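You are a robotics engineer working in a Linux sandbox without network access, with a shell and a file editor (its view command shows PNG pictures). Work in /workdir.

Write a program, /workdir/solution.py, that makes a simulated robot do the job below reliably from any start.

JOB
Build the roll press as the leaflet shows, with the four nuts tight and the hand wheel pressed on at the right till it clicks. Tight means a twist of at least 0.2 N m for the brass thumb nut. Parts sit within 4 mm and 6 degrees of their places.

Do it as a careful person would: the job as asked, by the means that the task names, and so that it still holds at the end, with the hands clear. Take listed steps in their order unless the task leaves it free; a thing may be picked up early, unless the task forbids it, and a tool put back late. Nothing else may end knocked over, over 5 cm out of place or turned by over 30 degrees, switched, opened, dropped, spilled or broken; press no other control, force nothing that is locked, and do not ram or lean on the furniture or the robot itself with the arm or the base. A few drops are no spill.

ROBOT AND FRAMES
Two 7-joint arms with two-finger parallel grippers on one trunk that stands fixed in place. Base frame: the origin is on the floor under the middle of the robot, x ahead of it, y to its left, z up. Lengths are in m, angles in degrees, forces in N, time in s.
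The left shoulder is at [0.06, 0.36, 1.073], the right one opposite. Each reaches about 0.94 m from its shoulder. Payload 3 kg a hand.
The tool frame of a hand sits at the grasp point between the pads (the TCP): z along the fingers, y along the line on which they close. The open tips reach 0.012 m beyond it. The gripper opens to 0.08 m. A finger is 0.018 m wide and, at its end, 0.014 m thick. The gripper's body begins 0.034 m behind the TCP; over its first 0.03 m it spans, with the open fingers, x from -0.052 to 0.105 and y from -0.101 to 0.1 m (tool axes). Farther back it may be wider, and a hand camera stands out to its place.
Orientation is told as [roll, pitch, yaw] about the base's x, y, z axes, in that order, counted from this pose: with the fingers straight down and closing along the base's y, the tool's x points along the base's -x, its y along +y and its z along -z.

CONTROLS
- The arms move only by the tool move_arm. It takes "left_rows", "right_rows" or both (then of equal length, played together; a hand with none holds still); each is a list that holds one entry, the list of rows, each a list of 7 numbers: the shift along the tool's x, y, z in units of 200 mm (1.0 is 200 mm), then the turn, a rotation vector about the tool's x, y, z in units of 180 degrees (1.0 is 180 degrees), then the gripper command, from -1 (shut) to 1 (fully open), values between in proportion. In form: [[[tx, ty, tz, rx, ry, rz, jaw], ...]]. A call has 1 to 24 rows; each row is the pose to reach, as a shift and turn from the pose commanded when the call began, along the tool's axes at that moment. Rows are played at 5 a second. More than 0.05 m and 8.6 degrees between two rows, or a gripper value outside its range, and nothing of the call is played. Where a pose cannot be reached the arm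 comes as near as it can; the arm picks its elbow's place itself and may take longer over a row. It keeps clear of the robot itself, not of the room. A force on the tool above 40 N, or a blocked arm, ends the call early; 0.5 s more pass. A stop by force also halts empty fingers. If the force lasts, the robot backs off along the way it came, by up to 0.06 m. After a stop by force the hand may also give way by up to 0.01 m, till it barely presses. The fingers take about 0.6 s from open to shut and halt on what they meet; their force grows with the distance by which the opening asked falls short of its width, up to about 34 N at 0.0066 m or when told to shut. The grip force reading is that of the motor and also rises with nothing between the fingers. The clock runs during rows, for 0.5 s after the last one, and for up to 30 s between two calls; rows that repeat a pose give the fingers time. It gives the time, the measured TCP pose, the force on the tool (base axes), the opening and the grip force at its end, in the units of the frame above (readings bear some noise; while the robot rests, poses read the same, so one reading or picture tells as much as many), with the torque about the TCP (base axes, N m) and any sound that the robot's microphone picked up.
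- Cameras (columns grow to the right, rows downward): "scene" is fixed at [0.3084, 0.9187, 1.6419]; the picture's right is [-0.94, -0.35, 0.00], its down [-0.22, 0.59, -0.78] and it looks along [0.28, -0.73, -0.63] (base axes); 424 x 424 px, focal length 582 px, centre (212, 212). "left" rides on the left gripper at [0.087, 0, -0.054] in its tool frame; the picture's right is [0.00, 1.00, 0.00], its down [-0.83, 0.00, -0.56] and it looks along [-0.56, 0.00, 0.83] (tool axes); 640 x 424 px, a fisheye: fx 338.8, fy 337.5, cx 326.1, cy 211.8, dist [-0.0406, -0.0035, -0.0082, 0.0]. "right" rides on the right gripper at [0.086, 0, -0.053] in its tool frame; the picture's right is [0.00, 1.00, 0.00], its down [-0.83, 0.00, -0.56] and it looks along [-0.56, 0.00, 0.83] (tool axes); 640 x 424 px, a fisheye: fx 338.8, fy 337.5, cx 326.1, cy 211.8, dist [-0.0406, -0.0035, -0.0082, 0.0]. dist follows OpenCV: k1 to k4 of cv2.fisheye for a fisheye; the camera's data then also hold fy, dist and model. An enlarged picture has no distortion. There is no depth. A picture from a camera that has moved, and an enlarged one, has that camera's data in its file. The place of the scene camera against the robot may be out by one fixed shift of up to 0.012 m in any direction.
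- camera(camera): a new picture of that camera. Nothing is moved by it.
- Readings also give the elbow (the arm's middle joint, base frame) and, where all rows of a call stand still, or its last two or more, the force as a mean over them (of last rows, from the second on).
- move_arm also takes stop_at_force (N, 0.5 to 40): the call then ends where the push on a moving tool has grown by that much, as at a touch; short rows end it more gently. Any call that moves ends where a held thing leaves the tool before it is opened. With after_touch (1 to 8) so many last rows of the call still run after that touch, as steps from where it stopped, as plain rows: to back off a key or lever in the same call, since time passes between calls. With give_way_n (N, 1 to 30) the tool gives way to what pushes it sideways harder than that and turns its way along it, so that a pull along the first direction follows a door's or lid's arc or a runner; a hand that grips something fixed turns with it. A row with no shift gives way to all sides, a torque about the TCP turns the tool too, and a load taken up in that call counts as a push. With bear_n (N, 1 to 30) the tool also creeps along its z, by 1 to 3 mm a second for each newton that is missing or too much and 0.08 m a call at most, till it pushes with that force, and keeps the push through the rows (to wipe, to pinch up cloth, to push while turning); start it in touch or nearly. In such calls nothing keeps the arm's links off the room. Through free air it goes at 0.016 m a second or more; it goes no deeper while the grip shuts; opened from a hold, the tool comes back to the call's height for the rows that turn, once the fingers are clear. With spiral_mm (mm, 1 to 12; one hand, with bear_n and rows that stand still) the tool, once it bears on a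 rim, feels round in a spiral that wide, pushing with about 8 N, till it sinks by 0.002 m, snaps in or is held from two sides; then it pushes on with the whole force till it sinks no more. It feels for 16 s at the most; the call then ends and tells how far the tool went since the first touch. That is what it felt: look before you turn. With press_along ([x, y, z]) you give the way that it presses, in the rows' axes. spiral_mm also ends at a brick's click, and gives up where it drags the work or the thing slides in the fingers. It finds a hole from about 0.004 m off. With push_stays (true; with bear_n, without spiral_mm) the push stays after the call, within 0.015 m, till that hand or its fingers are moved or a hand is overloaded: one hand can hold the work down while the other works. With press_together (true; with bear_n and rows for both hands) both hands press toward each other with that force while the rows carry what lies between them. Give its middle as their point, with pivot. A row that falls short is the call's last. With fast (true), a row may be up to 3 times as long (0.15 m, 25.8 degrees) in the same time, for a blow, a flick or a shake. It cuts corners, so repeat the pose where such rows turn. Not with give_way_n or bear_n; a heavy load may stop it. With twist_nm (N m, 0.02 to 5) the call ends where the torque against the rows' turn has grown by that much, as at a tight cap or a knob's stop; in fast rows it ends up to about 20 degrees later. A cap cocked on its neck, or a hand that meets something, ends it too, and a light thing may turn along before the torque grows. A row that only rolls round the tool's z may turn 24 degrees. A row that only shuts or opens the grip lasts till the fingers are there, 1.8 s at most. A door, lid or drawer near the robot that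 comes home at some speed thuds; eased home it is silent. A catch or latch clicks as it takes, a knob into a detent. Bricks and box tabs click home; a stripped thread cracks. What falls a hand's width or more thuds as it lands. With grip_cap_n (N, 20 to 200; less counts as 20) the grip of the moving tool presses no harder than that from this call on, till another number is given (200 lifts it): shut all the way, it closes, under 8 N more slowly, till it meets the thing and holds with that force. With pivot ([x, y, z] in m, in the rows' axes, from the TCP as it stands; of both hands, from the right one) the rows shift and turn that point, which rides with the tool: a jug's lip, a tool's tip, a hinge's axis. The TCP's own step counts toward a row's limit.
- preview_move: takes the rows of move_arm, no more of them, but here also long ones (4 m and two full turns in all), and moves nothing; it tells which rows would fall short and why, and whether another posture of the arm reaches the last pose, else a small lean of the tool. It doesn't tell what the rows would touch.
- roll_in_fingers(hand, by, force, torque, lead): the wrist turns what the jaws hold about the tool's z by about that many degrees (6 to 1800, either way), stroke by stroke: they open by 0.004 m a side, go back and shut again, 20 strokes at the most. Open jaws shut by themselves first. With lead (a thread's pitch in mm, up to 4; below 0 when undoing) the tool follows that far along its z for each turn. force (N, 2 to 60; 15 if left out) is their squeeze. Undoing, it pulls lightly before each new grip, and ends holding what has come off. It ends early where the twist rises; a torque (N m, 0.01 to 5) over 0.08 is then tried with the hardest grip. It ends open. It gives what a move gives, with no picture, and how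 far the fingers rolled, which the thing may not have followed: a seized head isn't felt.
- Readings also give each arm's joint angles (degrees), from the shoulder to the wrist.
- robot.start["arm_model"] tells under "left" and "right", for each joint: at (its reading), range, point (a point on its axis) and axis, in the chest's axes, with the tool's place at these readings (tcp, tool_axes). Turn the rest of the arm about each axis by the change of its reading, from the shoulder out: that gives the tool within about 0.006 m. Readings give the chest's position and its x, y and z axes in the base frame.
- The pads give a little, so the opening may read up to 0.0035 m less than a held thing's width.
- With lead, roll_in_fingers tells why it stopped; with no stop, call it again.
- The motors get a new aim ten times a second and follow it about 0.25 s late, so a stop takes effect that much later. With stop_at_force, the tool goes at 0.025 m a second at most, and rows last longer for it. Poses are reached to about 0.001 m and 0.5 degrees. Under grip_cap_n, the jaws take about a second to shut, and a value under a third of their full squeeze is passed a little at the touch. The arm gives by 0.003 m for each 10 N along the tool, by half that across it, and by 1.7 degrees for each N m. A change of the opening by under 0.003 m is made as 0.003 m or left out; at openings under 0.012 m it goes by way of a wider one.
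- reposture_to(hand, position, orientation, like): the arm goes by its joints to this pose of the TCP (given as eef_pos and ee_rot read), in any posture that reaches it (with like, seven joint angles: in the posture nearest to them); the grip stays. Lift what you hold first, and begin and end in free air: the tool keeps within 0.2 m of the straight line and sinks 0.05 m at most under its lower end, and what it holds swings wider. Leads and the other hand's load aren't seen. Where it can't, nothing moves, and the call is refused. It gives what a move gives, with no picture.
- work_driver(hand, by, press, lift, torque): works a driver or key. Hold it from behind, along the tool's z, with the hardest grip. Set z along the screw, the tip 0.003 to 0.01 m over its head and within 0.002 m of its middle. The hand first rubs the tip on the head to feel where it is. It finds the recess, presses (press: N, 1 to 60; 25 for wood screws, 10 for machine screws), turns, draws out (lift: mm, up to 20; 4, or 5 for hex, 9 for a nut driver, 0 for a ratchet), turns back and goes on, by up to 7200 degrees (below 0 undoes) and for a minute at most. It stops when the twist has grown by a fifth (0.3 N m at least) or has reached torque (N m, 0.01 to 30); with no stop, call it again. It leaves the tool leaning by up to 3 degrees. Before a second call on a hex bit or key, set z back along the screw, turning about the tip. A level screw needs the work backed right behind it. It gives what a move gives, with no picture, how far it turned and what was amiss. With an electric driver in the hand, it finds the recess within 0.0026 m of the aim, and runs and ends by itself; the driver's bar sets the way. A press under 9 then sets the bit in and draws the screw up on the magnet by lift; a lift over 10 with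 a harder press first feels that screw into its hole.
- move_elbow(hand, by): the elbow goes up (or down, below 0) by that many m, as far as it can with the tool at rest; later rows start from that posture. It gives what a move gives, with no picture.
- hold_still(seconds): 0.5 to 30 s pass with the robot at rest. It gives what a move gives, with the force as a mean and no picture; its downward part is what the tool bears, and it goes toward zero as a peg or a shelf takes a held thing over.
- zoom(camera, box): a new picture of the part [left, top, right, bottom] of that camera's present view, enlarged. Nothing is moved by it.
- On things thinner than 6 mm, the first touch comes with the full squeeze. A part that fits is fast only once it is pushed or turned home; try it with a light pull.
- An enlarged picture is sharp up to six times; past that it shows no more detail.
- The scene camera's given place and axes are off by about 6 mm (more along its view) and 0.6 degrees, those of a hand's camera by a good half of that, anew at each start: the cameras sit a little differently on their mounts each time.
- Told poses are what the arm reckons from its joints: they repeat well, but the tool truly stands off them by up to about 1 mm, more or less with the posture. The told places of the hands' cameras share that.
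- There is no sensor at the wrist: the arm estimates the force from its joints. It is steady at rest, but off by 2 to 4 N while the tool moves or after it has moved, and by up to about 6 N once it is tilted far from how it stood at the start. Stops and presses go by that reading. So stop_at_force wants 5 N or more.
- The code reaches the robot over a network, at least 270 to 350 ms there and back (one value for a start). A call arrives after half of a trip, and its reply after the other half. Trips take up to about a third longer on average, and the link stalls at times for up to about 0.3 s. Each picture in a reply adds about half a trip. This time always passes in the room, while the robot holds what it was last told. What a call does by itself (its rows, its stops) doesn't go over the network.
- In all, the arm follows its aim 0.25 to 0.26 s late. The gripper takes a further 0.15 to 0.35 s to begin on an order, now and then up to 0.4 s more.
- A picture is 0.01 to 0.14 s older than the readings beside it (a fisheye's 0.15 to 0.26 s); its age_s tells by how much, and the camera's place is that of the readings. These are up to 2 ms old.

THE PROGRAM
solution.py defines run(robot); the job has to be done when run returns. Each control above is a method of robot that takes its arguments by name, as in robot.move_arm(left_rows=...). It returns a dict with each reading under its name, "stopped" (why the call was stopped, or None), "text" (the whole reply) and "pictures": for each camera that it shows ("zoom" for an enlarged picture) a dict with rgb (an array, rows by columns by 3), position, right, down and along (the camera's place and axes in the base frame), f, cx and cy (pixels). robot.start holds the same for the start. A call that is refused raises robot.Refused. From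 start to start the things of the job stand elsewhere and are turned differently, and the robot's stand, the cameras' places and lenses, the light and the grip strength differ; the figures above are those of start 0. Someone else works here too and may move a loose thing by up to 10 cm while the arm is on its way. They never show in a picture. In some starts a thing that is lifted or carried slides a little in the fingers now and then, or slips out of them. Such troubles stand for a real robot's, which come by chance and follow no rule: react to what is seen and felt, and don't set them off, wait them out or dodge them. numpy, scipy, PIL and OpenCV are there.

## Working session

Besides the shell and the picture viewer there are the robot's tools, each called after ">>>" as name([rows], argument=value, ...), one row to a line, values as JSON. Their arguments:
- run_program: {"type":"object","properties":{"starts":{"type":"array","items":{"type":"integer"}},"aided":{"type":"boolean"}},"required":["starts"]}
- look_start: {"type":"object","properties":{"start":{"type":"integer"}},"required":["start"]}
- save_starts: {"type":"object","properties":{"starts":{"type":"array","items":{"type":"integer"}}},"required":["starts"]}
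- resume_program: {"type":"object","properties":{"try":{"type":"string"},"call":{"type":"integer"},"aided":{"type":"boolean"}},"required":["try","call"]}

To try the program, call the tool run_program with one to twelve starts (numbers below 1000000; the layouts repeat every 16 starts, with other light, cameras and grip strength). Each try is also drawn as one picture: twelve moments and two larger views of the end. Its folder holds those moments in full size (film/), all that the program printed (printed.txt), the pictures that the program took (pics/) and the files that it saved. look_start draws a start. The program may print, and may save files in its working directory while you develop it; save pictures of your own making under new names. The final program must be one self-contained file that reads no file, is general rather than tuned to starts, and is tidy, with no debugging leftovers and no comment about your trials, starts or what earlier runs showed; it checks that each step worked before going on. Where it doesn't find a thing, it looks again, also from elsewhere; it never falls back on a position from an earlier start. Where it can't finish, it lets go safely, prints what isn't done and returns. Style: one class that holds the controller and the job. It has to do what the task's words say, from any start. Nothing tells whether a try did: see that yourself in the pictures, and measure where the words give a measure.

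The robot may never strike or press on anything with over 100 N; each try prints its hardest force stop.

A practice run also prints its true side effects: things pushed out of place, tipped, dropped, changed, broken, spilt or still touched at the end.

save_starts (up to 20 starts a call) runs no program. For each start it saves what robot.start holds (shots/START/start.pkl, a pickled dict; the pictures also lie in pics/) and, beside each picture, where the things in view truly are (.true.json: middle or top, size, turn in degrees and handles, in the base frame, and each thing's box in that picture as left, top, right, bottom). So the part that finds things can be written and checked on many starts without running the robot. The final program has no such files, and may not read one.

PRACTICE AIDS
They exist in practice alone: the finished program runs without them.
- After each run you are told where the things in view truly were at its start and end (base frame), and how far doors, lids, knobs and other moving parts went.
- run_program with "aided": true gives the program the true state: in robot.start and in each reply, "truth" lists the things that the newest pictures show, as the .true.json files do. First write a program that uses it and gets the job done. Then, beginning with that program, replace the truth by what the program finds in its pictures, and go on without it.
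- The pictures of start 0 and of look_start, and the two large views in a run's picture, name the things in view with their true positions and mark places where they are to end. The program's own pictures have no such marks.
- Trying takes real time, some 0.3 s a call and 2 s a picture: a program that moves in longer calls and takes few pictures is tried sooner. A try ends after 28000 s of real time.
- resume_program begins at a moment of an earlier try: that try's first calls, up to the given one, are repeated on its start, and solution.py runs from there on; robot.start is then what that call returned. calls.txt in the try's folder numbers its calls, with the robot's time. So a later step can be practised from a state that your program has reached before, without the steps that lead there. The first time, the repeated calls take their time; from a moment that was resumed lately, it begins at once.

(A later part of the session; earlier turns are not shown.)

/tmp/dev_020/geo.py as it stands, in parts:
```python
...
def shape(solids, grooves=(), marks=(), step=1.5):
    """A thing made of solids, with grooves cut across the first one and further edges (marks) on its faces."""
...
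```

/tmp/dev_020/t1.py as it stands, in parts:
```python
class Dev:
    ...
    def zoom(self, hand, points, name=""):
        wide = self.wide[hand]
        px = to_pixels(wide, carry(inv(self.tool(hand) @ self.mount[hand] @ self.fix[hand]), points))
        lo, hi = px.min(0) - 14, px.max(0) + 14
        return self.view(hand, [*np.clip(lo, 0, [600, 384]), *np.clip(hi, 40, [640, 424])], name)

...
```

>>> run_program(starts=[96,97,98,99,100,101,102,103,104,105,106,107])

```text
start 96: the program ran to its end; ended at 1550 s after 380 calls; force stops 0; side effects: none; picture: runs/020_start96/film.png
truly, at the start (base frame, m): black saddle block middle [0.58, -0.038, 0.754], turned -174.0 degrees; black saddle block middle [0.789, 0.352, 0.754], turned 97.0 degrees; bronze middle block middle [0.886, 0.109, 0.757], turned -166.0 degrees; bronze middle block middle [0.657, 0.246, 0.757], turned -48.0 degrees; silver cap block middle [0.751, 0.082, 0.752], turned -76.0 degrees; silver cap block middle [0.652, -0.013, 0.752], turned -101.0 degrees; short steel roll middle [0.892, -0.384, 0.763], turned -179.0 degrees; long drive roll middle [0.826, -0.396, 0.763], turned -179.0 degrees; red die spring middle [0.701, -0.257, 0.752], turned -123.0 degrees; red die spring middle [0.748, -0.549, 0.752], turned -86.0 degrees; red die spring middle [0.627, -0.428, 0.752], turned -12.0 degrees; red die spring middle [0.618, -0.199, 0.752], turned -87.0 degrees; brass thumb nut middle [0.623, -0.251, 0.748], turned -16.0 degrees; brass thumb nut middle [0.687, -0.384, 0.748], turned 25.0 degrees; brass thumb nut middle [0.584, -0.334, 0.748], turned 56.0 degrees; brass thumb nut middle [0.66, -0.487, 0.748], turned 118.0 degrees
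truly, at the end (base frame, m): black saddle block middle [0.779, -0.152, 0.794], turned 90.0 degrees; black saddle block middle [0.779, -0.049, 0.794], turned -90.0 degrees; bronze middle block middle [0.779, -0.152, 0.825], turned 90.0 degrees; bronze middle block middle [0.779, -0.049, 0.825], turned 90.0 degrees; silver cap block middle [0.779, -0.048, 0.855], turned -90.0 degrees; silver cap block middle [0.779, -0.151, 0.855], turned -90.0 degrees; short steel roll middle [0.779, -0.099, 0.807], turned -180.0 degrees; long drive roll middle [0.779, -0.11, 0.842], turned -180.0 degrees; red die spring middle [0.752, -0.152, 0.88], turned -124.0 degrees; red die spring middle [0.806, -0.152, 0.88], turned -9.0 degrees; red die spring middle [0.806, -0.048, 0.88], turned 96.0 degrees; red die spring middle [0.752, -0.048, 0.88], turned -88.0 degrees; brass thumb nut middle [0.753, -0.048, 0.9], turned -61.0 degrees; brass thumb nut middle [0.807, -0.152, 0.9], turned 12.0 degrees; brass thumb nut middle [0.807, -0.048, 0.9], turned -50.0 degrees; brass thumb nut middle [0.753, -0.152, 0.9], turned 89.0 degrees

start 97: the program ran to its end; ended at 1670 s after 441 calls; force stops 0; side effects: none; picture: runs/020_start97/film.png
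truly, at the start (base frame, m): black saddle block middle [0.657, 0.058, 0.754], turned 167.0 degrees; black saddle block middle [0.65, 0.5, 0.754], turned 49.0 degrees; bronze middle block middle [0.748, 0.279, 0.757], turned 119.0 degrees; bronze middle block middle [0.627, 0.379, 0.757], turned -148.0 degrees; silver cap block middle [0.731, 0.405, 0.752], turned 87.0 degrees; silver cap block middle [0.902, 0.164, 0.752], turned 69.0 degrees; short steel roll middle [0.769, -0.199, 0.763], turned 170.0 degrees; long drive roll middle [0.702, -0.199, 0.763], turned 170.0 degrees; red die spring middle [0.648, -0.02, 0.752], turned -121.0 degrees; red die spring middle [0.746, -0.419, 0.752], turned 42.0 degrees; red die spring middle [0.787, -0.323, 0.752], turned 75.0 degrees; red die spring middle [0.751, -0.083, 0.752], turned -92.0 degrees; brass thumb nut middle [0.843, -0.073, 0.748], turned -93.0 degrees; brass thumb nut middle [0.596, -0.04, 0.748], turned -110.0 degrees; brass thumb nut middle [0.591, -0.139, 0.748], turned -148.0 degrees; brass thumb nut middle [0.588, -0.339, 0.748], turned -72.0 degrees
truly, at the end (base frame, m): black saddle block middle [0.78, 0.048, 0.794], turned 90.0 degrees; black saddle block middle [0.78, 0.152, 0.794], turned 90.0 degrees; bronze middle block middle [0.78, 0.152, 0.825], turned 90.0 degrees; bronze middle block middle [0.78, 0.048, 0.825], turned -90.0 degrees; silver cap block middle [0.78, 0.152, 0.855], turned 90.0 degrees; silver cap block middle [0.78, 0.048, 0.855], turned 90.0 degrees; short steel roll middle [0.78, 0.1, 0.807], turned 0.0 degrees; long drive roll middle [0.78, 0.091, 0.842], turned 0.0 degrees; red die spring middle [0.807, 0.152, 0.88], turned -155.0 degrees; red die spring middle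 [0.807, 0.048, 0.88], turned -167.0 degrees; red die spring middle [0.753, 0.048, 0.88], turned 104.0 degrees; red die spring middle [0.753, 0.152, 0.88], turned -76.0 degrees; brass thumb nut middle [0.753, 0.152, 0.9], turned -123.0 degrees; brass thumb nut middle [0.807, 0.152, 0.9], turned -125.0 degrees; brass thumb nut middle [0.753, 0.048, 0.9], turned -180.0 degrees; brass thumb nut middle [0.807, 0.048, 0.9], turned 78.0 degrees
Setback: stopped in row 2 (right hand): the held thing left the tool; the commanded pose is now the measured one
Setback: stopped in row 9 (left hand): the held thing left the tool; the commanded pose is now the measured one
Setback: stopped in row 1 (left hand): the held thing left the tool; the commanded pose is now the measured one

start 98: the program ran to its end; ended at 1591 s after 444 calls; force stops 0; side effects: none; picture: runs/020_start98/film.png
truly, at the start (base frame, m): black saddle block middle [0.727, 0.06, 0.754], turned 154.0 degrees; black saddle block middle [0.759, 0.258, 0.754], turned 1.0 degrees; bronze middle block middle [0.707, 0.29, 0.757], turned -180.0 degrees; bronze middle block middle [0.612, 0.368, 0.757], turned 27.0 degrees; silver cap block middle [0.659, -0.06, 0.752], turned 20.0 degrees; silver cap block middle [0.839, 0.202, 0.752], turned -169.0 degrees; short steel roll middle [0.908, -0.346, 0.763], turned -173.0 degrees; long drive roll middle [0.844, -0.364, 0.763], turned -173.0 degrees; red die spring middle [0.699, -0.595, 0.752], turned 161.0 degrees; red die spring middle [0.611, -0.452, 0.752], turned -141.0 degrees; red die spring middle [0.661, 0.007, 0.752], turned -18.0 degrees; red die spring middle [0.698, -0.224, 0.752], turned 168.0 degrees; brass thumb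 nut middle [0.655, -0.293, 0.748], turned -151.0 degrees; brass thumb nut middle [0.601, -0.245, 0.748], turned -154.0 degrees; brass thumb nut middle [0.741, -0.425, 0.748], turned 15.0 degrees; brass thumb nut middle [0.631, -0.402, 0.748], turned 82.0 degrees
truly, at the end (base frame, m): black saddle block middle [0.78, -0.152, 0.794], turned 90.0 degrees; black saddle block middle [0.78, -0.048, 0.794], turned -90.0 degrees; bronze middle block middle [0.78, -0.151, 0.825], turned 90.0 degrees; bronze middle block middle [0.779, -0.048, 0.825], turned -90.0 degrees; silver cap block middle [0.78, -0.152, 0.855], turned 90.0 degrees; silver cap block middle [0.779, -0.048, 0.855], turned -90.0 degrees; short steel roll middle [0.78, -0.1, 0.807], turned -180.0 degrees; long drive roll middle [0.78, -0.11, 0.842], turned 0.0 degrees; red die spring middle [0.807, -0.152, 0.88], turned -52.0 degrees; red die spring middle [0.753, -0.152, 0.88], turned 170.0 degrees; brass thumb nut middle [0.753, -0.152, 0.9], turned 166.0 degrees; brass thumb nut middle [0.807, -0.048, 0.9], turned -77.0 degrees; brass thumb nut middle [0.807, -0.152, 0.9], turned 2.0 degrees; brass thumb nut middle [0.753, -0.048, 0.9], turned 37.0 degrees; black hand wheel middle [0.78, -0.185, 0.842], turned 0.0 degrees

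start 99: the program ran to its end; ended at 1708 s after 425 calls; force stops 0; side effects: none; picture: runs/020_start99/film.png
truly, at the start (base frame, m): black saddle block middle [0.693, 0.342, 0.754], turned -87.0 degrees; black saddle block middle [0.642, 0.518, 0.754], turned 5.0 degrees; bronze middle block middle [0.844, 0.28, 0.757], turned 134.0 degrees; bronze middle block middle [0.65, 0.035, 0.757], turned -61.0 degrees; silver cap block middle [0.722, 0.495, 0.752], turned 26.0 degrees; silver cap block middle [0.891, 0.133, 0.752], turned -135.0 degrees; short steel roll middle [0.908, -0.252, 0.763], turned -171.0 degrees; long drive roll middle [0.845, -0.273, 0.763], turned -171.0 degrees; red die spring middle [0.762, -0.145, 0.752], turned 34.0 degrees; red die spring middle [0.616, -0.145, 0.752], turned -58.0 degrees; red die spring middle [0.582, -0.202, 0.752], turned -50.0 degrees; red die spring middle [0.606, -0.402, 0.752], turned 36.0 degrees; brass thumb nut middle [0.661, -0.145, 0.748], turned 155.0 degrees; brass thumb nut middle [0.714, -0.325, 0.748], turned 83.0 degrees; brass thumb nut middle [0.618, -0.322, 0.748], turned -46.0 degrees; brass thumb nut middle [0.794, -0.415, 0.748], turned -19.0 degrees
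truly, at the end (base frame, m): black saddle block middle [0.78, -0.052, 0.794], turned -90.0 degrees; black saddle block middle [0.781, 0.052, 0.794], turned 89.0 degrees; bronze middle block middle [0.78, -0.053, 0.825], turned 90.0 degrees; bronze middle block middle [0.78, 0.051, 0.825], turned -90.0 degrees; silver cap block middle [0.78, 0.051, 0.855], turned 90.0 degrees; silver cap block middle [0.78, -0.052, 0.855], turned -90.0 degrees; short steel roll middle [0.78, -0.001, 0.807], turned 180.0 degrees; long drive roll middle [0.78, -0.01, 0.842], turned 0.0 degrees; red die spring middle [0.753, -0.053, 0.88], turned 62.0 degrees; red die spring middle [0.807, 0.051, 0.88], turned -45.0 degrees; red die spring middle [0.753, 0.051, 0.88], turned -35.0 degrees; red die spring middle [0.807, -0.053, 0.88], turned -161.0 degrees; brass thumb nut middle [0.752, -0.052, 0.9], turned 33.0 degrees; brass thumb nut middle [0.806, -0.052, 0.9], turned 21.0 degrees; brass thumb nut middle [0.807, 0.051, 0.9], turned 121.0 degrees; brass thumb nut middle [0.753, 0.052, 0.9], turned 135.0 degrees
Setback: stopped in row 6 (left hand): the held thing left the tool; the commanded pose is now the measured one
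Setback: the grip is not on the part

start 100: the program ran to its end; ended at 1553 s after 422 calls; force stops 0; side effects: none; picture: runs/020_start100/film.png
truly, at the start (base frame, m): black saddle block middle [0.657, 0.308, 0.754], turned 44.0 degrees; black saddle block middle [0.859, 0.047, 0.754], turned 79.0 degrees; bronze middle block middle [0.612, -0.149, 0.757], turned -120.0 degrees; bronze middle block middle [0.891, 0.335, 0.757], turned -90.0 degrees; silver cap block middle [0.584, 0.325, 0.752], turned -18.0 degrees; silver cap block middle [0.763, 0.16, 0.752], turned -100.0 degrees; short steel roll middle [0.869, -0.409, 0.763], turned 173.0 degrees; long drive roll middle [0.802, -0.412, 0.763], turned 173.0 degrees; red die spring middle [0.628, -0.024, 0.752], turned 78.0 degrees; red die spring middle [0.762, -0.238, 0.752], turned -65.0 degrees; red die spring middle [0.716, -0.265, 0.752], turned 140.0 degrees; red die spring middle [0.682, -0.156, 0.752], turned 9.0 degrees; brass thumb nut middle [0.8, -0.306, 0.748], turned -84.0 degrees; brass thumb nut middle [0.605, -0.302, 0.748], turned 7.0 degrees; brass thumb nut middle [0.609, -0.382, 0.748], turned 169.0 degrees; brass thumb nut middle [0.708, -0.408, 0.748], turned -5.0 degrees
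truly, at the end (base frame, m): black saddle block middle [0.78, -0.048, 0.794], turned -90.0 degrees; black saddle block middle [0.781, -0.152, 0.794], turned -90.0 degrees; bronze middle block middle [0.781, -0.152, 0.825], turned 90.0 degrees; bronze middle block middle [0.78, -0.048, 0.825], turned -90.0 degrees; silver cap block middle [0.78, -0.152, 0.855], turned -90.0 degrees; short steel roll middle [0.78, -0.099, 0.807], turned -180.0 degrees; red die spring middle [0.753, -0.049, 0.88], turned 96.0 degrees; red die spring middle [0.807, -0.048, 0.88], turned -111.0 degrees; red die spring middle [0.754, -0.152, 0.88], turned 140.0 degrees; red die spring middle [0.807, -0.152, 0.88], turned 69.0 degrees; brass thumb nut middle [0.753, -0.048, 0.9], turned -39.0 degrees; brass thumb nut middle [0.807, -0.048, 0.9], turned 62.0 degrees; brass thumb nut middle [0.807, -0.152, 0.9], turned -3.0 degrees; black hand wheel middle [0.781, -0.184, 0.842], turned 0.0 degrees

start 101: the program ran to its end; ended at 1546 s after 404 calls; force stops 0; side effects: none; picture: runs/020_start101/film.png
truly, at the start (base frame, m): black saddle block middle [0.758, 0.489, 0.754], turned -126.0 degrees; black saddle block middle [0.832, 0.24, 0.754], turned -25.0 degrees; bronze middle block middle [0.763, 0.299, 0.757], turned -174.0 degrees; bronze middle block middle [0.857, 0.394, 0.757], turned -111.0 degrees; silver cap block middle [0.611, -0.004, 0.752], turned -114.0 degrees; silver cap block middle [0.64, 0.314, 0.752], turned -135.0 degrees; short steel roll middle [0.811, -0.21, 0.763], turned -162.0 degrees; long drive roll middle [0.752, -0.242, 0.763], turned -162.0 degrees; red die spring middle [0.748, -0.367, 0.752], turned 119.0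 degrees; red die spring middle [0.796, -0.482, 0.752], turned -146.0 degrees; red die spring middle [0.691, 0.086, 0.752], turned -4.0 degrees; red die spring middle [0.628, -0.151, 0.752], turned 57.0 degrees; brass thumb nut middle [0.596, -0.063, 0.748], turned 43.0 degrees; brass thumb nut middle [0.657, -0.334, 0.748], turned -29.0 degrees; brass thumb nut middle [0.681, -0.394, 0.748], turned -79.0 degrees; brass thumb nut middle [0.579, -0.336, 0.748], turned -25.0 degrees
truly, at the end (base frame, m): black saddle block middle [0.78, 0.052, 0.794], turned -90.0 degrees; black saddle block middle [0.78, -0.052, 0.794], turned -90.0 degrees; bronze middle block middle [0.78, 0.052, 0.825], turned -90.0 degrees; bronze middle block middle [0.78, -0.052, 0.825], turned -90.0 degrees; silver cap block middle [0.78, 0.052, 0.855], turned -90.0 degrees; silver cap block middle [0.78, -0.052, 0.855], turned 90.0 degrees; short steel roll middle [0.78, -0.001, 0.807], turned 0.0 degrees; long drive roll middle [0.78, -0.01, 0.842], turned 0.0 degrees; red die spring middle [0.807, -0.052, 0.88], turned 91.0 degrees; red die spring middle [0.752, -0.052, 0.88], turned -56.0 degrees; red die spring middle [0.808, 0.052, 0.88], turned -52.0 degrees; red die spring middle [0.754, 0.052, 0.88], turned 56.0 degrees; brass thumb nut middle [0.753, 0.052, 0.9], turned -29.0 degrees; brass thumb nut middle [0.807, 0.052, 0.9], turned -91.0 degrees; brass thumb nut middle [0.753, -0.052, 0.9], turned -31.0 degrees; brass thumb nut middle [0.807, -0.052, 0.9], turned 127.0 degrees
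Setback: the grip is not on the part

start 102: the program ran to its end; ended at 1655 s after 390 calls; force stops 0; side effects: none; picture: runs/020_start102/film.png
truly, at the start (base frame, m): black saddle block middle [0.818, 0.195, 0.754], turned -43.0 degrees; black saddle block middle [0.891, 0.154, 0.754], turned 13.0 degrees; bronze middle block middle [0.745, 0.504, 0.757], turned -123.0 degrees; bronze middle block middle [0.839, 0.292, 0.757], turned 142.0 degrees; silver cap block middle [0.607, 0.375, 0.752], turned 147.0 degrees; silver cap block middle [0.754, 0.311, 0.752], turned -144.0 degrees; short steel roll middle [0.857, -0.299, 0.763], turned -174.0 degrees; long drive roll middle [0.793, -0.318, 0.763], turned -174.0 degrees; red die spring middle [0.718, -0.431, 0.752], turned -57.0 degrees; red die spring middle [0.678, -0.094, 0.752], turned -41.0 degrees; red die spring middle [0.814, -0.119, 0.752], turned -87.0 degrees; red die spring middle [0.584, -0.034, 0.752], turned 67.0 degrees; brass thumb nut middle [0.629, -0.156, 0.748], turned 130.0 degrees; brass thumb nut middle [0.657, -0.329, 0.748], turned 127.0 degrees; brass thumb nut middle [0.707, -0.221, 0.748], turned 98.0 degrees; brass thumb nut middle [0.604, -0.4, 0.748], turned 45.0 degrees
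truly, at the end (base frame, m): black saddle block middle [0.78, 0.052, 0.794], turned -90.0 degrees; black saddle block middle [0.779, -0.052, 0.794], turned -90.0 degrees; bronze middle block middle [0.78, 0.052, 0.825], turned -90.0 degrees; bronze middle block middle [0.779, -0.052, 0.825], turned 90.0 degrees; silver cap block middle [0.779, -0.052, 0.855], turned -90.0 degrees; silver cap block middle [0.78, 0.052, 0.855], turned -90.0 degrees; short steel roll middle [0.78, -0.001, 0.807], turned 180.0 degrees; long drive roll middle [0.78, -0.01, 0.842], turned 0.0 degrees; red die spring middle [0.752, -0.053, 0.88], turned 32.0 degrees; red die spring middle [0.807, 0.052, 0.88], turned 48.0 degrees; red die spring middle [0.807, -0.053, 0.88], turned -98.0 degrees; red die spring middle [0.753, 0.052, 0.88], turned 67.0 degrees; brass thumb nut middle [0.753, 0.052, 0.9], turned 102.0 degrees; brass thumb nut middle [0.807, 0.052, 0.9], turned 68.0 degrees; brass thumb nut middle [0.753, -0.052, 0.9], turned 83.0 degrees; brass thumb nut middle [0.807, -0.052, 0.9], turned -178.0 degrees

start 103: the program ran to its end; ended at 1602 s after 444 calls; force stops 0; side effects: none; picture: runs/020_start103/film.png
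truly, at the start (base frame, m): black saddle block middle [0.718, 0.451, 0.754], turned 159.0 degrees; black saddle block middle [0.699, 0.658, 0.754], turned 40.0 degrees; bronze middle block middle [0.633, 0.482, 0.757], turned -98.0 degrees; bronze middle block middle [0.848, 0.426, 0.757], turned -55.0 degrees; silver cap block middle [0.627, 0.668, 0.752], turned -11.0 degrees; silver cap block middle [0.668, 0.262, 0.752], turned 27.0 degrees; short steel roll middle [0.842, -0.077, 0.763], turned -144.0 degrees; long drive roll middle [0.796, -0.125, 0.763], turned -144.0 degrees; red die spring middle [0.735, 0.031, 0.752], turned 108.0 degrees; red die spring middle [0.693, 0.067, 0.752], turned -47.0 degrees; red die spring middle [0.65, 0.112, 0.752], turned 70.0 degrees; red die spring middle [0.706, -0.242, 0.752], turned 145.0 degrees; brass thumb nut middle [0.685, -0.014, 0.748], turned 44.0 degrees; brass thumb nut middle [0.604, -0.023, 0.748], turned 136.0 degrees; brass thumb nut middle [0.593, -0.115, 0.748], turned -101.0 degrees; brass thumb nut middle [0.597, -0.277, 0.748], turned -144.0 degrees
truly, at the end (base frame, m): black saddle block middle [0.781, 0.149, 0.794], turned 90.0 degrees; black saddle block middle [0.78, 0.252, 0.794], turned 90.0 degrees; bronze middle block middle [0.78, 0.252, 0.825], turned -90.0 degrees; bronze middle block middle [0.78, 0.148, 0.825], turned -90.0 degrees; silver cap block middle [0.78, 0.252, 0.855], turned -90.0 degrees; silver cap block middle [0.78, 0.148, 0.855], turned -90.0 degrees; short steel roll middle [0.78, 0.199, 0.807], turned 0.0 degrees; long drive roll middle [0.78, 0.19, 0.842], turned 0.0 degrees; red die spring middle [0.754, 0.148, 0.88], turned 104.0 degrees; red die spring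 middle [0.807, 0.148, 0.88], turned 73.0 degrees; red die spring middle [0.753, 0.252, 0.88], turned 42.0 degrees; red die spring middle [0.807, 0.251, 0.88], turned -139.0 degrees; brass thumb nut middle [0.807, 0.148, 0.9], turned 13.0 degrees; brass thumb nut middle [0.753, 0.148, 0.9], turned 74.0 degrees; brass thumb nut middle [0.753, 0.252, 0.9], turned -164.0 degrees; brass thumb nut middle [0.807, 0.252, 0.9], turned -179.0 degrees
Setback: stopped in row 6 (left hand): the held thing left the tool; the commanded pose is now the measured one

start 104: the program ran to its end; ended at 1581 s after 410 calls; force stops 0; side effects: none; picture: runs/020_start104/film.png
truly, at the start (base frame, m): black saddle block middle [0.692, 0.288, 0.754], turned -84.0 degrees; black saddle block middle [0.63, 0.369, 0.754], turned -76.0 degrees; bronze middle block middle [0.861, 0.445, 0.757], turned -142.0 degrees; bronze middle block middle [0.733, -0.017, 0.757], turned -89.0 degrees; silver cap block middle [0.831, 0.285, 0.752], turned -78.0 degrees; silver cap block middle [0.634, 0.165, 0.752], turned 161.0 degrees; short steel roll middle [0.796, -0.209, 0.763], turned 177.0 degrees; long drive roll middle [0.729, -0.217, 0.763], turned 177.0 degrees; red die spring middle [0.86, -0.041, 0.752], turned -157.0 degrees; red die spring middle [0.772, -0.086, 0.752], turned -141.0 degrees; red die spring middle [0.694, -0.07, 0.752], turned -140.0 degrees; red die spring middle [0.661, -0.136, 0.752], turned 128.0 degrees; brass thumb nut middle [0.639, -0.034, 0.748], turned -33.0 degrees; brass thumb nut middle [0.615, -0.144, 0.748], turned -106.0 degrees; brass thumb nut middle [0.585, -0.24, 0.748], turned -40.0 degrees; brass thumb nut middle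 [0.657, -0.243, 0.748], turned -151.0 degrees
truly, at the end (base frame, m): black saddle block middle [0.78, 0.048, 0.794], turned 90.0 degrees; bronze middle block middle [0.78, 0.152, 0.825], turned -90.0 degrees; bronze middle block middle [0.779, 0.048, 0.825], turned -90.0 degrees; silver cap block middle [0.78, 0.152, 0.855], turned -90.0 degrees; silver cap block middle [0.779, 0.048, 0.855], turned 90.0 degrees; short steel roll middle [0.78, 0.101, 0.807], turned 0.0 degrees; long drive roll middle [0.78, 0.09, 0.842], turned 0.0 degrees; red die spring middle [0.806, 0.049, 0.88], turned 144.0 degrees; red die spring middle [0.753, 0.049, 0.88], turned -126.0 degrees; brass thumb nut middle [0.807, 0.152, 0.9], turned -49.0 degrees; brass thumb nut middle [0.753, 0.152, 0.9], turned -138.0 degrees; brass thumb nut middle [0.753, 0.048, 0.9], turned -57.0 degrees; brass thumb nut middle [0.807, 0.048, 0.9], turned 15.0 degrees; black hand wheel middle [0.779, 0.015, 0.842], turned 180.0 degrees; thing middle [0.971, -0.716, 0.778], turned -90.0 degrees
Setback: stopped in row 1 (left hand): the force on the tool changed by as much as was asked; the commanded pose now lies on the row's line, as far along as the tool got
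Setback: stopped in row 1 (left hand): the force on the tool changed by as much as was asked; the commanded pose now lies on the row's line, as far along as the tool got

start 105: the program ran to its end; ended at 1522 s after 379 calls; force stops 0; side effects: none; picture: runs/020_start105/film.png
truly, at the start (base frame, m): black saddle block middle [0.763, 0.184, 0.754], turned -95.0 degrees; black saddle block middle [0.641, 0.235, 0.754], turned -80.0 degrees; bronze middle block middle [0.709, 0.313, 0.757], turned -104.0 degrees; bronze middle block middle [0.805, 0.376, 0.757], turned 51.0 degrees; silver cap block middle [0.677, 0.448, 0.752], turned -109.0 degrees; silver cap block middle [0.869, 0.162, 0.752], turned 42.0 degrees; short steel roll middle [0.804, -0.25, 0.763], turned 168.0 degrees; long drive roll middle [0.737, -0.248, 0.763], turned 168.0 degrees; red die spring middle [0.741, -0.376, 0.752], turned -169.0 degrees; red die spring middle [0.607, -0.084, 0.752], turned -77.0 degrees; red die spring middle [0.593, -0.149, 0.752], turned 73.0 degrees; red die spring middle [0.603, -0.009, 0.752], turned 93.0 degrees; brass thumb nut middle [0.684, 0.018, 0.748], turned -75.0 degrees; brass thumb nut middle [0.647, -0.231, 0.748], turned -55.0 degrees; brass thumb nut middle [0.647, -0.311, 0.748], turned -110.0 degrees; brass thumb nut middle [0.65, -0.417, 0.748], turned -87.0 degrees
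truly, at the end (base frame, m): black saddle block middle [0.78, 0.052, 0.794], turned -90.0 degrees; black saddle block middle [0.781, -0.052, 0.794], turned 90.0 degrees; bronze middle block middle [0.781, -0.052, 0.825], turned 90.0 degrees; bronze middle block middle [0.78, 0.052, 0.825], turned 90.0 degrees; silver cap block middle [0.78, 0.051, 0.855], turned -90.0 degrees; silver cap block middle [0.78, -0.052, 0.855], turned 90.0 degrees; short steel roll middle [0.781, 0.0, 0.807], turned -180.0 degrees; long drive roll middle [0.781, -0.01, 0.842], turned 180.0 degrees; red die spring middle [0.753, -0.052, 0.88], turned -93.0 degrees; red die spring middle [0.807, -0.052, 0.88], turned 89.0 degrees; red die spring middle [0.807, 0.051, 0.88], turned 119.0 degrees; red die spring middle [0.754, 0.052, 0.88], turned 91.0 degrees; brass thumb nut middle [0.753, 0.052, 0.9], turned -165.0 degrees; brass thumb nut middle [0.753, -0.052, 0.9], turned -26.0 degrees; brass thumb nut middle [0.807, -0.052, 0.9], turned 174.0 degrees; brass thumb nut middle [0.807, 0.052, 0.9], turned -162.0 degrees

start 106: the program ran to its end; ended at 1621 s after 426 calls; force stops 0; side effects: none; picture: runs/020_start106/film.png
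truly, at the start (base frame, m): black saddle block middle [0.676, 0.324, 0.754], turned -102.0 degrees; black saddle block middle [0.895, 0.262, 0.754], turned -168.0 degrees; bronze middle block middle [0.94, 0.368, 0.757], turned 64.0 degrees; bronze middle block middle [0.799, 0.384, 0.757], turned 19.0 degrees; silver cap block middle [0.732, 0.232, 0.752], turned -150.0 degrees; silver cap block middle [0.848, 0.18, 0.752], turned -116.0 degrees; short steel roll middle [0.808, -0.288, 0.763], turned 172.0 degrees; long drive roll middle [0.742, -0.289, 0.763], turned 172.0 degrees; red die spring middle [0.676, -0.059, 0.752], turned 22.0 degrees; red die spring middle [0.615, -0.153, 0.752], turned -180.0 degrees; red die spring middle [0.634, 0.019, 0.752], turned 30.0 degrees; red die spring middle [0.664, -0.454, 0.752], turned 162.0 degrees; brass thumb nut middle [0.579, -0.063, 0.748], turned -28.0 degrees; brass thumb nut middle [0.605, -0.254, 0.748], turned -41.0 degrees; brass thumb nut middle [0.615, -0.361, 0.748], turned 95.0 degrees; brass thumb nut middle [0.594, -0.434, 0.748], turned 153.0 degrees
truly, at the end (base frame, m): black saddle block middle [0.781, 0.052, 0.794], turned -90.0 degrees; black saddle block middle [0.78, -0.052, 0.794], turned -90.0 degrees; bronze middle block middle [0.78, -0.051, 0.825], turned 90.0 degrees; bronze middle block middle [0.781, 0.052, 0.825], turned 90.0 degrees; silver cap block middle [0.78, 0.052, 0.855], turned -90.0 degrees; silver cap block middle [0.78, -0.052, 0.855], turned -90.0 degrees; short steel roll middle [0.78, 0.0, 0.807], turned 0.0 degrees; long drive roll middle [0.78, -0.009, 0.842], turned 0.0 degrees; red die spring middle [0.753, -0.051, 0.88], turned 52.0 degrees; red die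 spring middle [0.808, -0.052, 0.88], turned -86.0 degrees; red die spring middle [0.753, 0.051, 0.88], turned 32.0 degrees; red die spring middle [0.807, 0.052, 0.88], turned 53.0 degrees; brass thumb nut middle [0.753, 0.052, 0.9], turned -58.0 degrees; brass thumb nut middle [0.807, -0.052, 0.9], turned 20.0 degrees; brass thumb nut middle [0.753, -0.052, 0.9], turned 141.0 degrees; brass thumb nut middle [0.807, 0.052, 0.9], turned 93.0 degrees

start 107: the program ran to its end; ended at 1688 s after 455 calls; force stops 0; side effects: none; picture: runs/020_start107/film.png
truly, at the start (base frame, m): black saddle block middle [0.856, 0.054, 0.754], turned -118.0 degrees; black saddle block middle [0.748, 0.108, 0.754], turned -146.0 degrees; bronze middle block middle [0.883, 0.217, 0.757], turned -65.0 degrees; bronze middle block middle [0.618, 0.368, 0.757], turned -129.0 degrees; silver cap block middle [0.763, 0.244, 0.752], turned 149.0 degrees; silver cap block middle [0.753, 0.374, 0.752], turned 58.0 degrees; short steel roll middle [0.81, -0.366, 0.763], turned -175.0 degrees; long drive roll middle [0.746, -0.383, 0.763], turned -175.0 degrees; red die spring middle [0.625, -0.082, 0.752], turned 47.0 degrees; red die spring middle [0.606, -0.259, 0.752], turned 55.0 degrees; red die spring middle [0.867, -0.177, 0.752], turned 109.0 degrees; red die spring middle [0.88, -0.283, 0.752], turned -12.0 degrees; brass thumb nut middle [0.704, -0.241, 0.748], turned 86.0 degrees; brass thumb nut middle [0.621, -0.318, 0.748], turned -40.0 degrees; brass thumb nut middle [0.604, -0.37, 0.748], turned 21.0 degrees; brass thumb nut middle [0.69, -0.542, 0.748], turned -70.0 degrees
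truly, at the end (base frame, m): black saddle block middle [0.78, -0.152, 0.794], turned -90.0 degrees; black saddle block middle [0.78, -0.048, 0.794], turned -90.0 degrees; bronze middle block middle [0.779, -0.152, 0.825], turned -90.0 degrees; bronze middle block middle [0.779, -0.048, 0.825], turned 90.0 degrees; silver cap block middle [0.779, -0.152, 0.855], turned 90.0 degrees; silver cap block middle [0.779, -0.048, 0.855], turned -90.0 degrees; short steel roll middle [0.78, -0.099, 0.807], turned -180.0 degrees; long drive roll middle [0.779, -0.109, 0.842], turned -180.0 degrees; red die spring middle [0.806, -0.151, 0.88], turned 45.0 degrees; red die spring middle [0.752, -0.151, 0.88], turned 84.0 degrees; red die spring middle [0.806, -0.048, 0.88], turned 127.0 degrees; red die spring middle [0.752, -0.048, 0.88], turned 2.0 degrees; brass thumb nut middle [0.753, -0.152, 0.9], turned 43.0 degrees; brass thumb nut middle [0.753, -0.048, 0.9], turned 24.0 degrees; brass thumb nut middle [0.807, -0.048, 0.9], turned 111.0 degrees; brass thumb nut middle [0.807, -0.152, 0.9], turned -22.0 degrees
Setback: stopped in row 9 (right hand): the held thing left the tool; the commanded pose is now the measured one
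Setback: stopped in row 6 (right hand): the held thing left the tool; the commanded pose is now the measured one
```

```bash
cd /workdir; ls runs/020_start104 runs/020_start104/film; ls runs/020_start104/pics | tail -5; tail -n 12 runs/020_start104/calls.txt | cut -c1-260; grep -c roll_in runs/020_start104/calls.txt; grep -m2 roll_in runs/020_start104/calls.txt | cut -c1-400
```

```text
runs/020_start104:
calls.txt
film
film.png
pics
printed.txt
solution.py

runs/020_start104/film:
00_0s.png
01_49s.png
02_89s.png
03_145s.png
04_214s.png
05_306s.png
06_381s.png
07_531s.png
08_791s.png
09_1090s.png
10_1315s.png
11_1581s.png
451_right.png
457_right.json
457_right.png
463_zoom.json
463_zoom.png
399 1555.6 s move_arm
400 1556.9 s move_arm
401 1562.6 s move_arm
402 1562.9 s camera
403 1564.6 s move_arm
404 1568.2 s move_arm
405 1570.4 s move_arm
406 1571.4 s move_arm
407 1573.1 s move_arm
408 1573.4 s zoom
409 1579.6 s move_arm
410 1580.8 s move_arm
16
261 686.5 s roll_in_fingers
264 750.9 s roll_in_fingers
```

View /workdir/runs/020_start104/film.png

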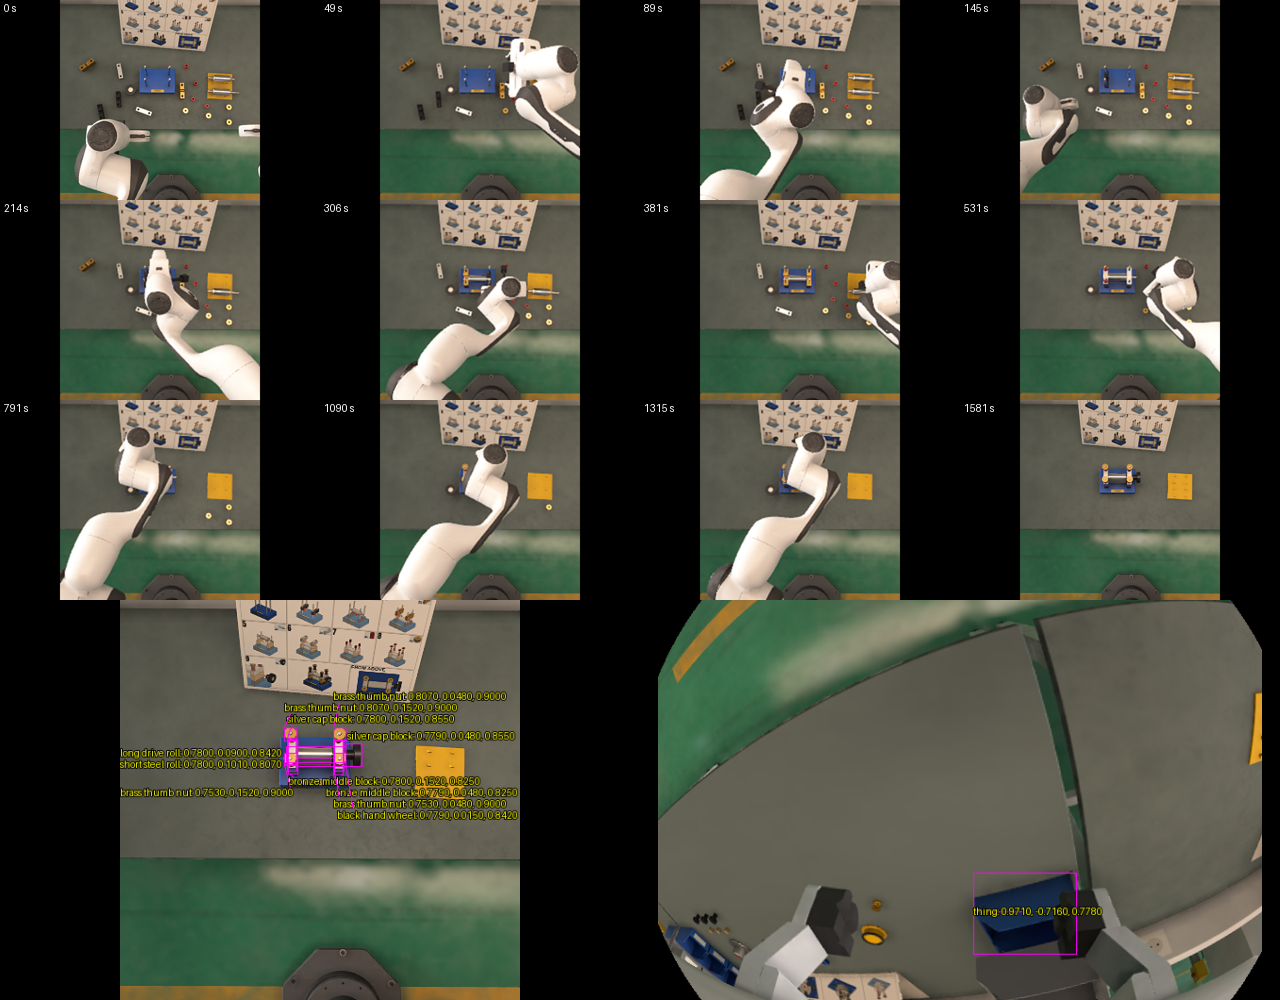

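```bash
cd /workdir; cat > dev/ends.py <<'E'
import sys,glob,cv2,numpy as np
T=[]
for run in sys.argv[1:]:
    f=cv2.imread(sorted(glob.glob(run+'/film/*.png'))[-1]); 
    m=((f[...,0].astype(int)-f[...,2]>45)); m[:int(f.shape[0]*0.27)]=0; m[int(f.shape[0]*0.62):]=0
    y,x=np.median(np.argwhere(m),0).astype(int); r=f.shape[0]//7
    a=cv2.resize(f[y-r:y+r,max(x-r,0):x+r],(240,240),interpolation=cv2.INTER_CUBIC)
    z=cv2.imread(sorted(glob.glob(run+'/pics/*zoom.png'))[-1]); s=240/max(z.shape[:2]); z=cv2.resize(z,None,fx=s,fy=s,interpolation=cv2.INTER_AREA)
    b=np.zeros((240,240,3),np.uint8); b[:z.shape[0],:z.shape[1]]=z[:240,:240]
    t=np.hstack([a,b]); cv2.putText(t,run.split('start')[1],(4,18),0,0.6,(0,255,255),2); T.append(t)
while len(T)%3: T.append(T[0]*0)
cv2.imwrite('/tmp/o.png',np.vstack([np.hstack(T[i:i+3]) for i in range(0,len(T),3)]))
E
python3 dev/ends.py $(ls -d runs/020_start9* runs/020_start1*| sort -V); for r in $(ls -d runs/020_* | sort -V); do echo $r rolls $(grep -c roll_in $r/calls.txt) printed $(wc -l < $r/printed.txt); done
```

```text
runs/020_start96 rolls 16 printed 0
runs/020_start97 rolls 16 printed 3
runs/020_start98 rolls 16 printed 0
runs/020_start99 rolls 16 printed 2
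runs/020_start100 rolls 16 printed 0
runs/020_start101 rolls 16 printed 1
runs/020_start102 rolls 16 printed 0
runs/020_start103 rolls 16 printed 1
runs/020_start104 rolls 16 printed 2
runs/020_start105 rolls 16 printed 0
runs/020_start106 rolls 16 printed 0
runs/020_start107 rolls 16 printed 2
```

View /tmp/o.png

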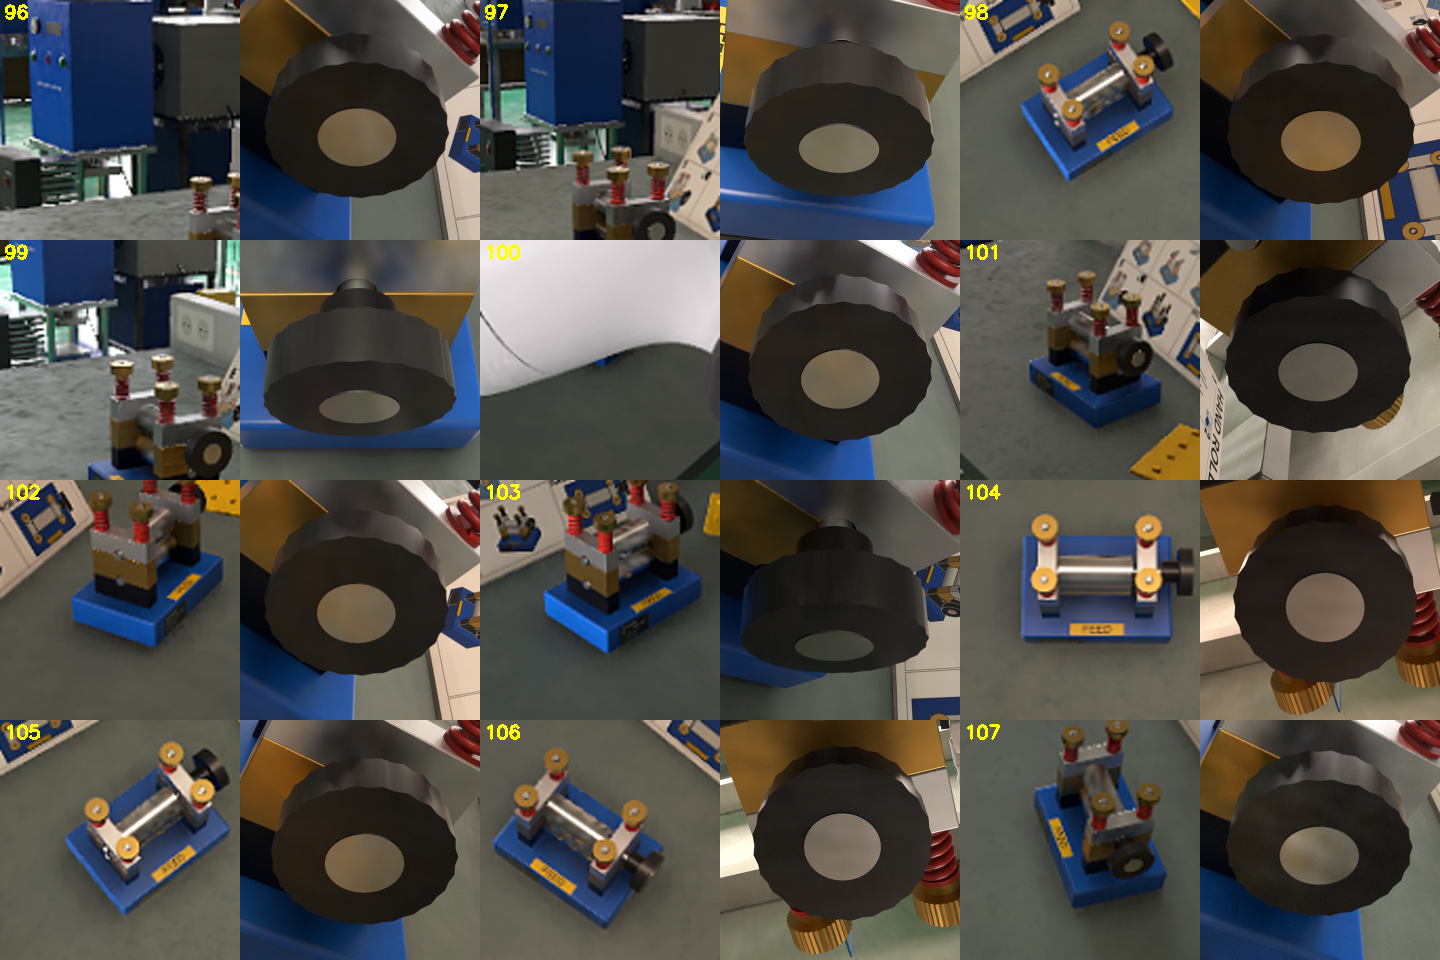

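```bash
cd /workdir; python3 - <<'E'
import cv2,glob,numpy as np
rows=[]
for s in (96,100):
    run=f'runs/020_start{s}'; P=sorted(glob.glob(run+'/pics/*.png')); Z=[p for p in P if 'zoom' in p][-5:-1]; H=[p for p in P if 'zoom' not in p][-1:]
    ims=[cv2.imread(sorted(glob.glob(run+'/film/*.png'))[-1])]+[cv2.imread(p) for p in H+Z]
    out=[]
    for k,z in enumerate(ims):
        w=[300,420,190,190,190,190][k]; sc=min(w/z.shape[1],300/z.shape[0]); z=cv2.resize(z,None,fx=sc,fy=sc,interpolation=cv2.INTER_AREA); b=np.zeros((300,w,3),np.uint8); b[:z.shape[0],:z.shape[1]]=z[:300,:w]; out.append(b)
    rows.append(np.hstack(out))
cv2.imwrite('/tmp/o.png',np.vstack(rows))
E
for s in 99 101 104; do echo; echo $s; cat runs/020_start$s/printed.txt | cut -c1-80; awk '{printf "%s", ($4=="move_arm"?".":($4=="camera"?" c"$1:($4=="zoom"?"Z|":substr($4,1,3))))}' runs/020_start$s/calls.txt; done
```

```text
99
Setback: stopped in row 6 (left hand): the held thing left the tool; the command
Setback: the grip is not on the part
.. c3. c5.. c8. c10.Z|.Z|.Z|.Z|.Z|.Z|..Z|.Z|.Z|.Z|.Z|.Z|. c37..... c43.....Z|. c51....... c59. c61. c63. c65. c67. c69. c71. c73...... c80.... c85... c89...... c96.....Z|.. c105..... c111.....Z|..Z|.. c123..... c129.....Z|. c137..... c143.....Z|.. c152..... c158.....Z|.. c167..... c173.....Z|. c181..... c187.....Z|.. c196..... c202.....Z|... c212..... c218.....Z|. c226..... c232.....Z|.. c241...... c248... c252.....Z|. c260..... c266.....Z|..rol..rol..rol..Z|. c286..... c292.....Z|..rol..rol..rol..Z|. c312...... c319. c321...... c328... c332.....Z|....rol..rol..rol..Z|.. c355...... c362.....Z|....rol..rol..rol..Z|..rol..Z|...rol..Z|...rol..Z|...rol..Z|. c411...... c418.....Z|.
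101
Setback: the grip is not on the part
.. c3. c5.. c8. c10.Z|.Z|.Z|.Z|.Z|.Z|..Z|.Z|.Z|.Z|.Z|.Z|. c37..... c43......Z|. c52..... c58.....Z|... c68..... c74.....Z|.. c83..... c89......Z|. c98..... c104.....Z|.. c113..... c119.....Z|.. c128..... c134.....Z|. c142...... c149......Z|... c160..... c166.....Z|... c176..... c182... c186.....Z|.. c195..... c201.....Z|.. c210..... c216.....Z|. c224..... c230.....Z|..rol..rol..rol..Z|.. c251..... c257.....Z|..rol..rol..rol..Z|. c277...... c284. c286...... c293... c297.....Z|..rol..rol..rol..Z|. c317..... c323... c327.....Z|...rol..rol..rol..Z|..rol..Z|...rol..Z|...rol..Z|...rol..Z|.. c376..... c382.... c387... c391..... c397.....Z|.
104
Setback: stopped in row 1 (left hand): the force on the tool changed by as much 
Setback: stopped in row 1 (left hand): the force on the tool changed by as much 
.. c3. c5.. c8. c10.Z|.Z|.Z|.Z|.Z|.Z|..Z|.Z|.Z|.Z|.Z|.Z|. c37..... c43... c47.....Z|. c55...... c62.....Z|... c72..... c78.....Z|.. c87..... c93.....Z|. c101...... c108... c112....... c120... c124..... c130.....Z|.. c139..... c145.....Z|.. c154..... c160.....Z|. c168..... c174.....Z|. c182..... c188.....Z|. c196..... c202.....Z|.. c211..... c217... c221.....Z|. c229..... c235.....Z|.rep.. c246..... c252.....Z|..rol..rol..rol..Z|. c272..... c278.....Z|..rol..rol..rol..Z|. c298..... c304... c308.....Z|..rol..rol..rol..Z|.. c329...... c336.....Z|....rol..rol..rol..Z|..rol..Z|..rol..Z|..rol..Z|..rol..Z|. c382..... c388.... c393.. c396..... c402.....Z|..
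```

View /tmp/o.png

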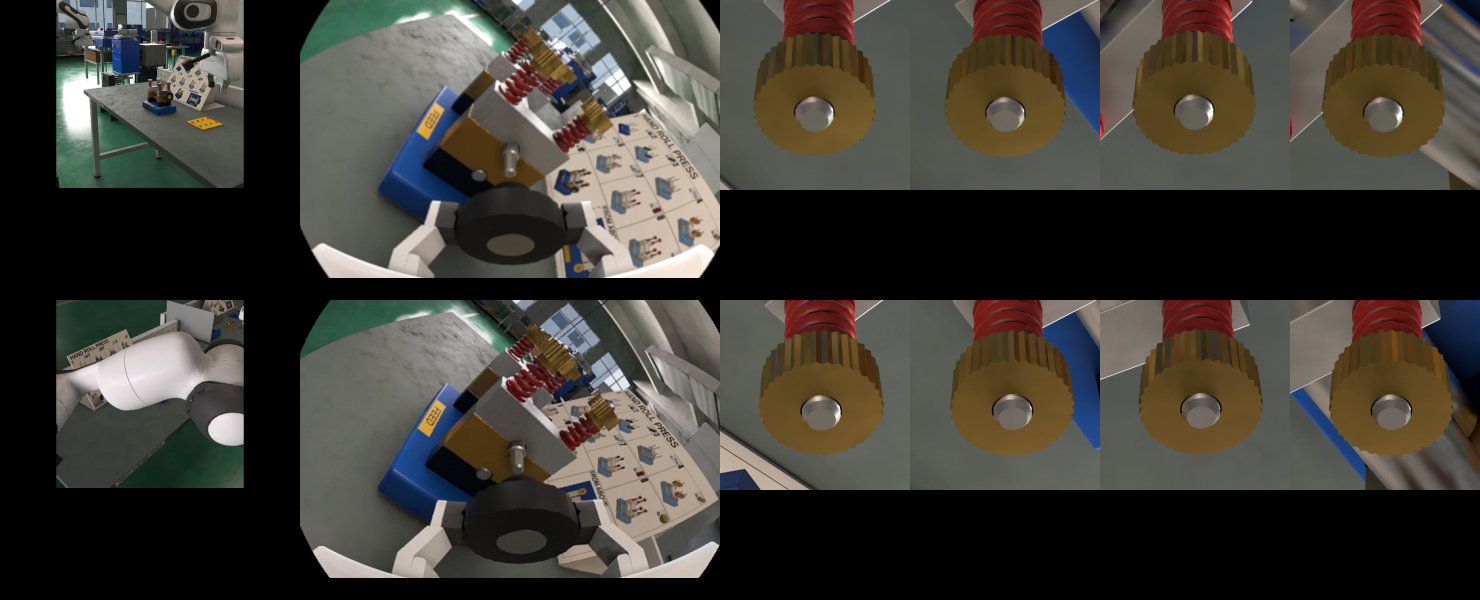

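```bash
cd /workdir; cat > dev/at.py <<'E'
# at.py run:call,call ... -> montage of the pictures taken at those calls
import sys,glob,cv2,numpy as np,os
rows=[]
for arg in sys.argv[1:]:
    run,calls=arg.split(':'); run='runs/'+run
    C=[int(l.split()[0]) for l in open(run+'/calls.txt') if l.split()[-1] in('camera','zoom')]
    P=[p for p in sorted(glob.glob(run+'/pics/*.png')) if not os.path.basename(p).startswith('000')]
    assert len(C)==len(P),(len(C),len(P))
    out=[]
    for c in calls.split(','):
        z=cv2.imread(P[C.index(int(c))]); sc=min(480/z.shape[1],318/z.shape[0]); z=cv2.resize(z,None,fx=sc,fy=sc,interpolation=cv2.INTER_AREA); b=np.zeros((318,480,3),np.uint8); b[:z.shape[0],:z.shape[1]]=z[:318,:480]
        cv2.putText(b,run[-3:]+' #'+c,(4,18),0,0.6,(0,255,255),2); out.append(b)
    rows.append(np.hstack(out))
w=max(r.shape[1] for r in rows)
cv2.imwrite('/tmp/o.png',np.vstack([np.pad(r,((0,0),(0,w-r.shape[1]),(0,0))) for r in rows]))
E
python3 dev/at.py 020_start99:312,319,321 020_start101:277,284,286 020_start104:101,108,112 020_start104:120,124,130
```

```text
(no output)
```

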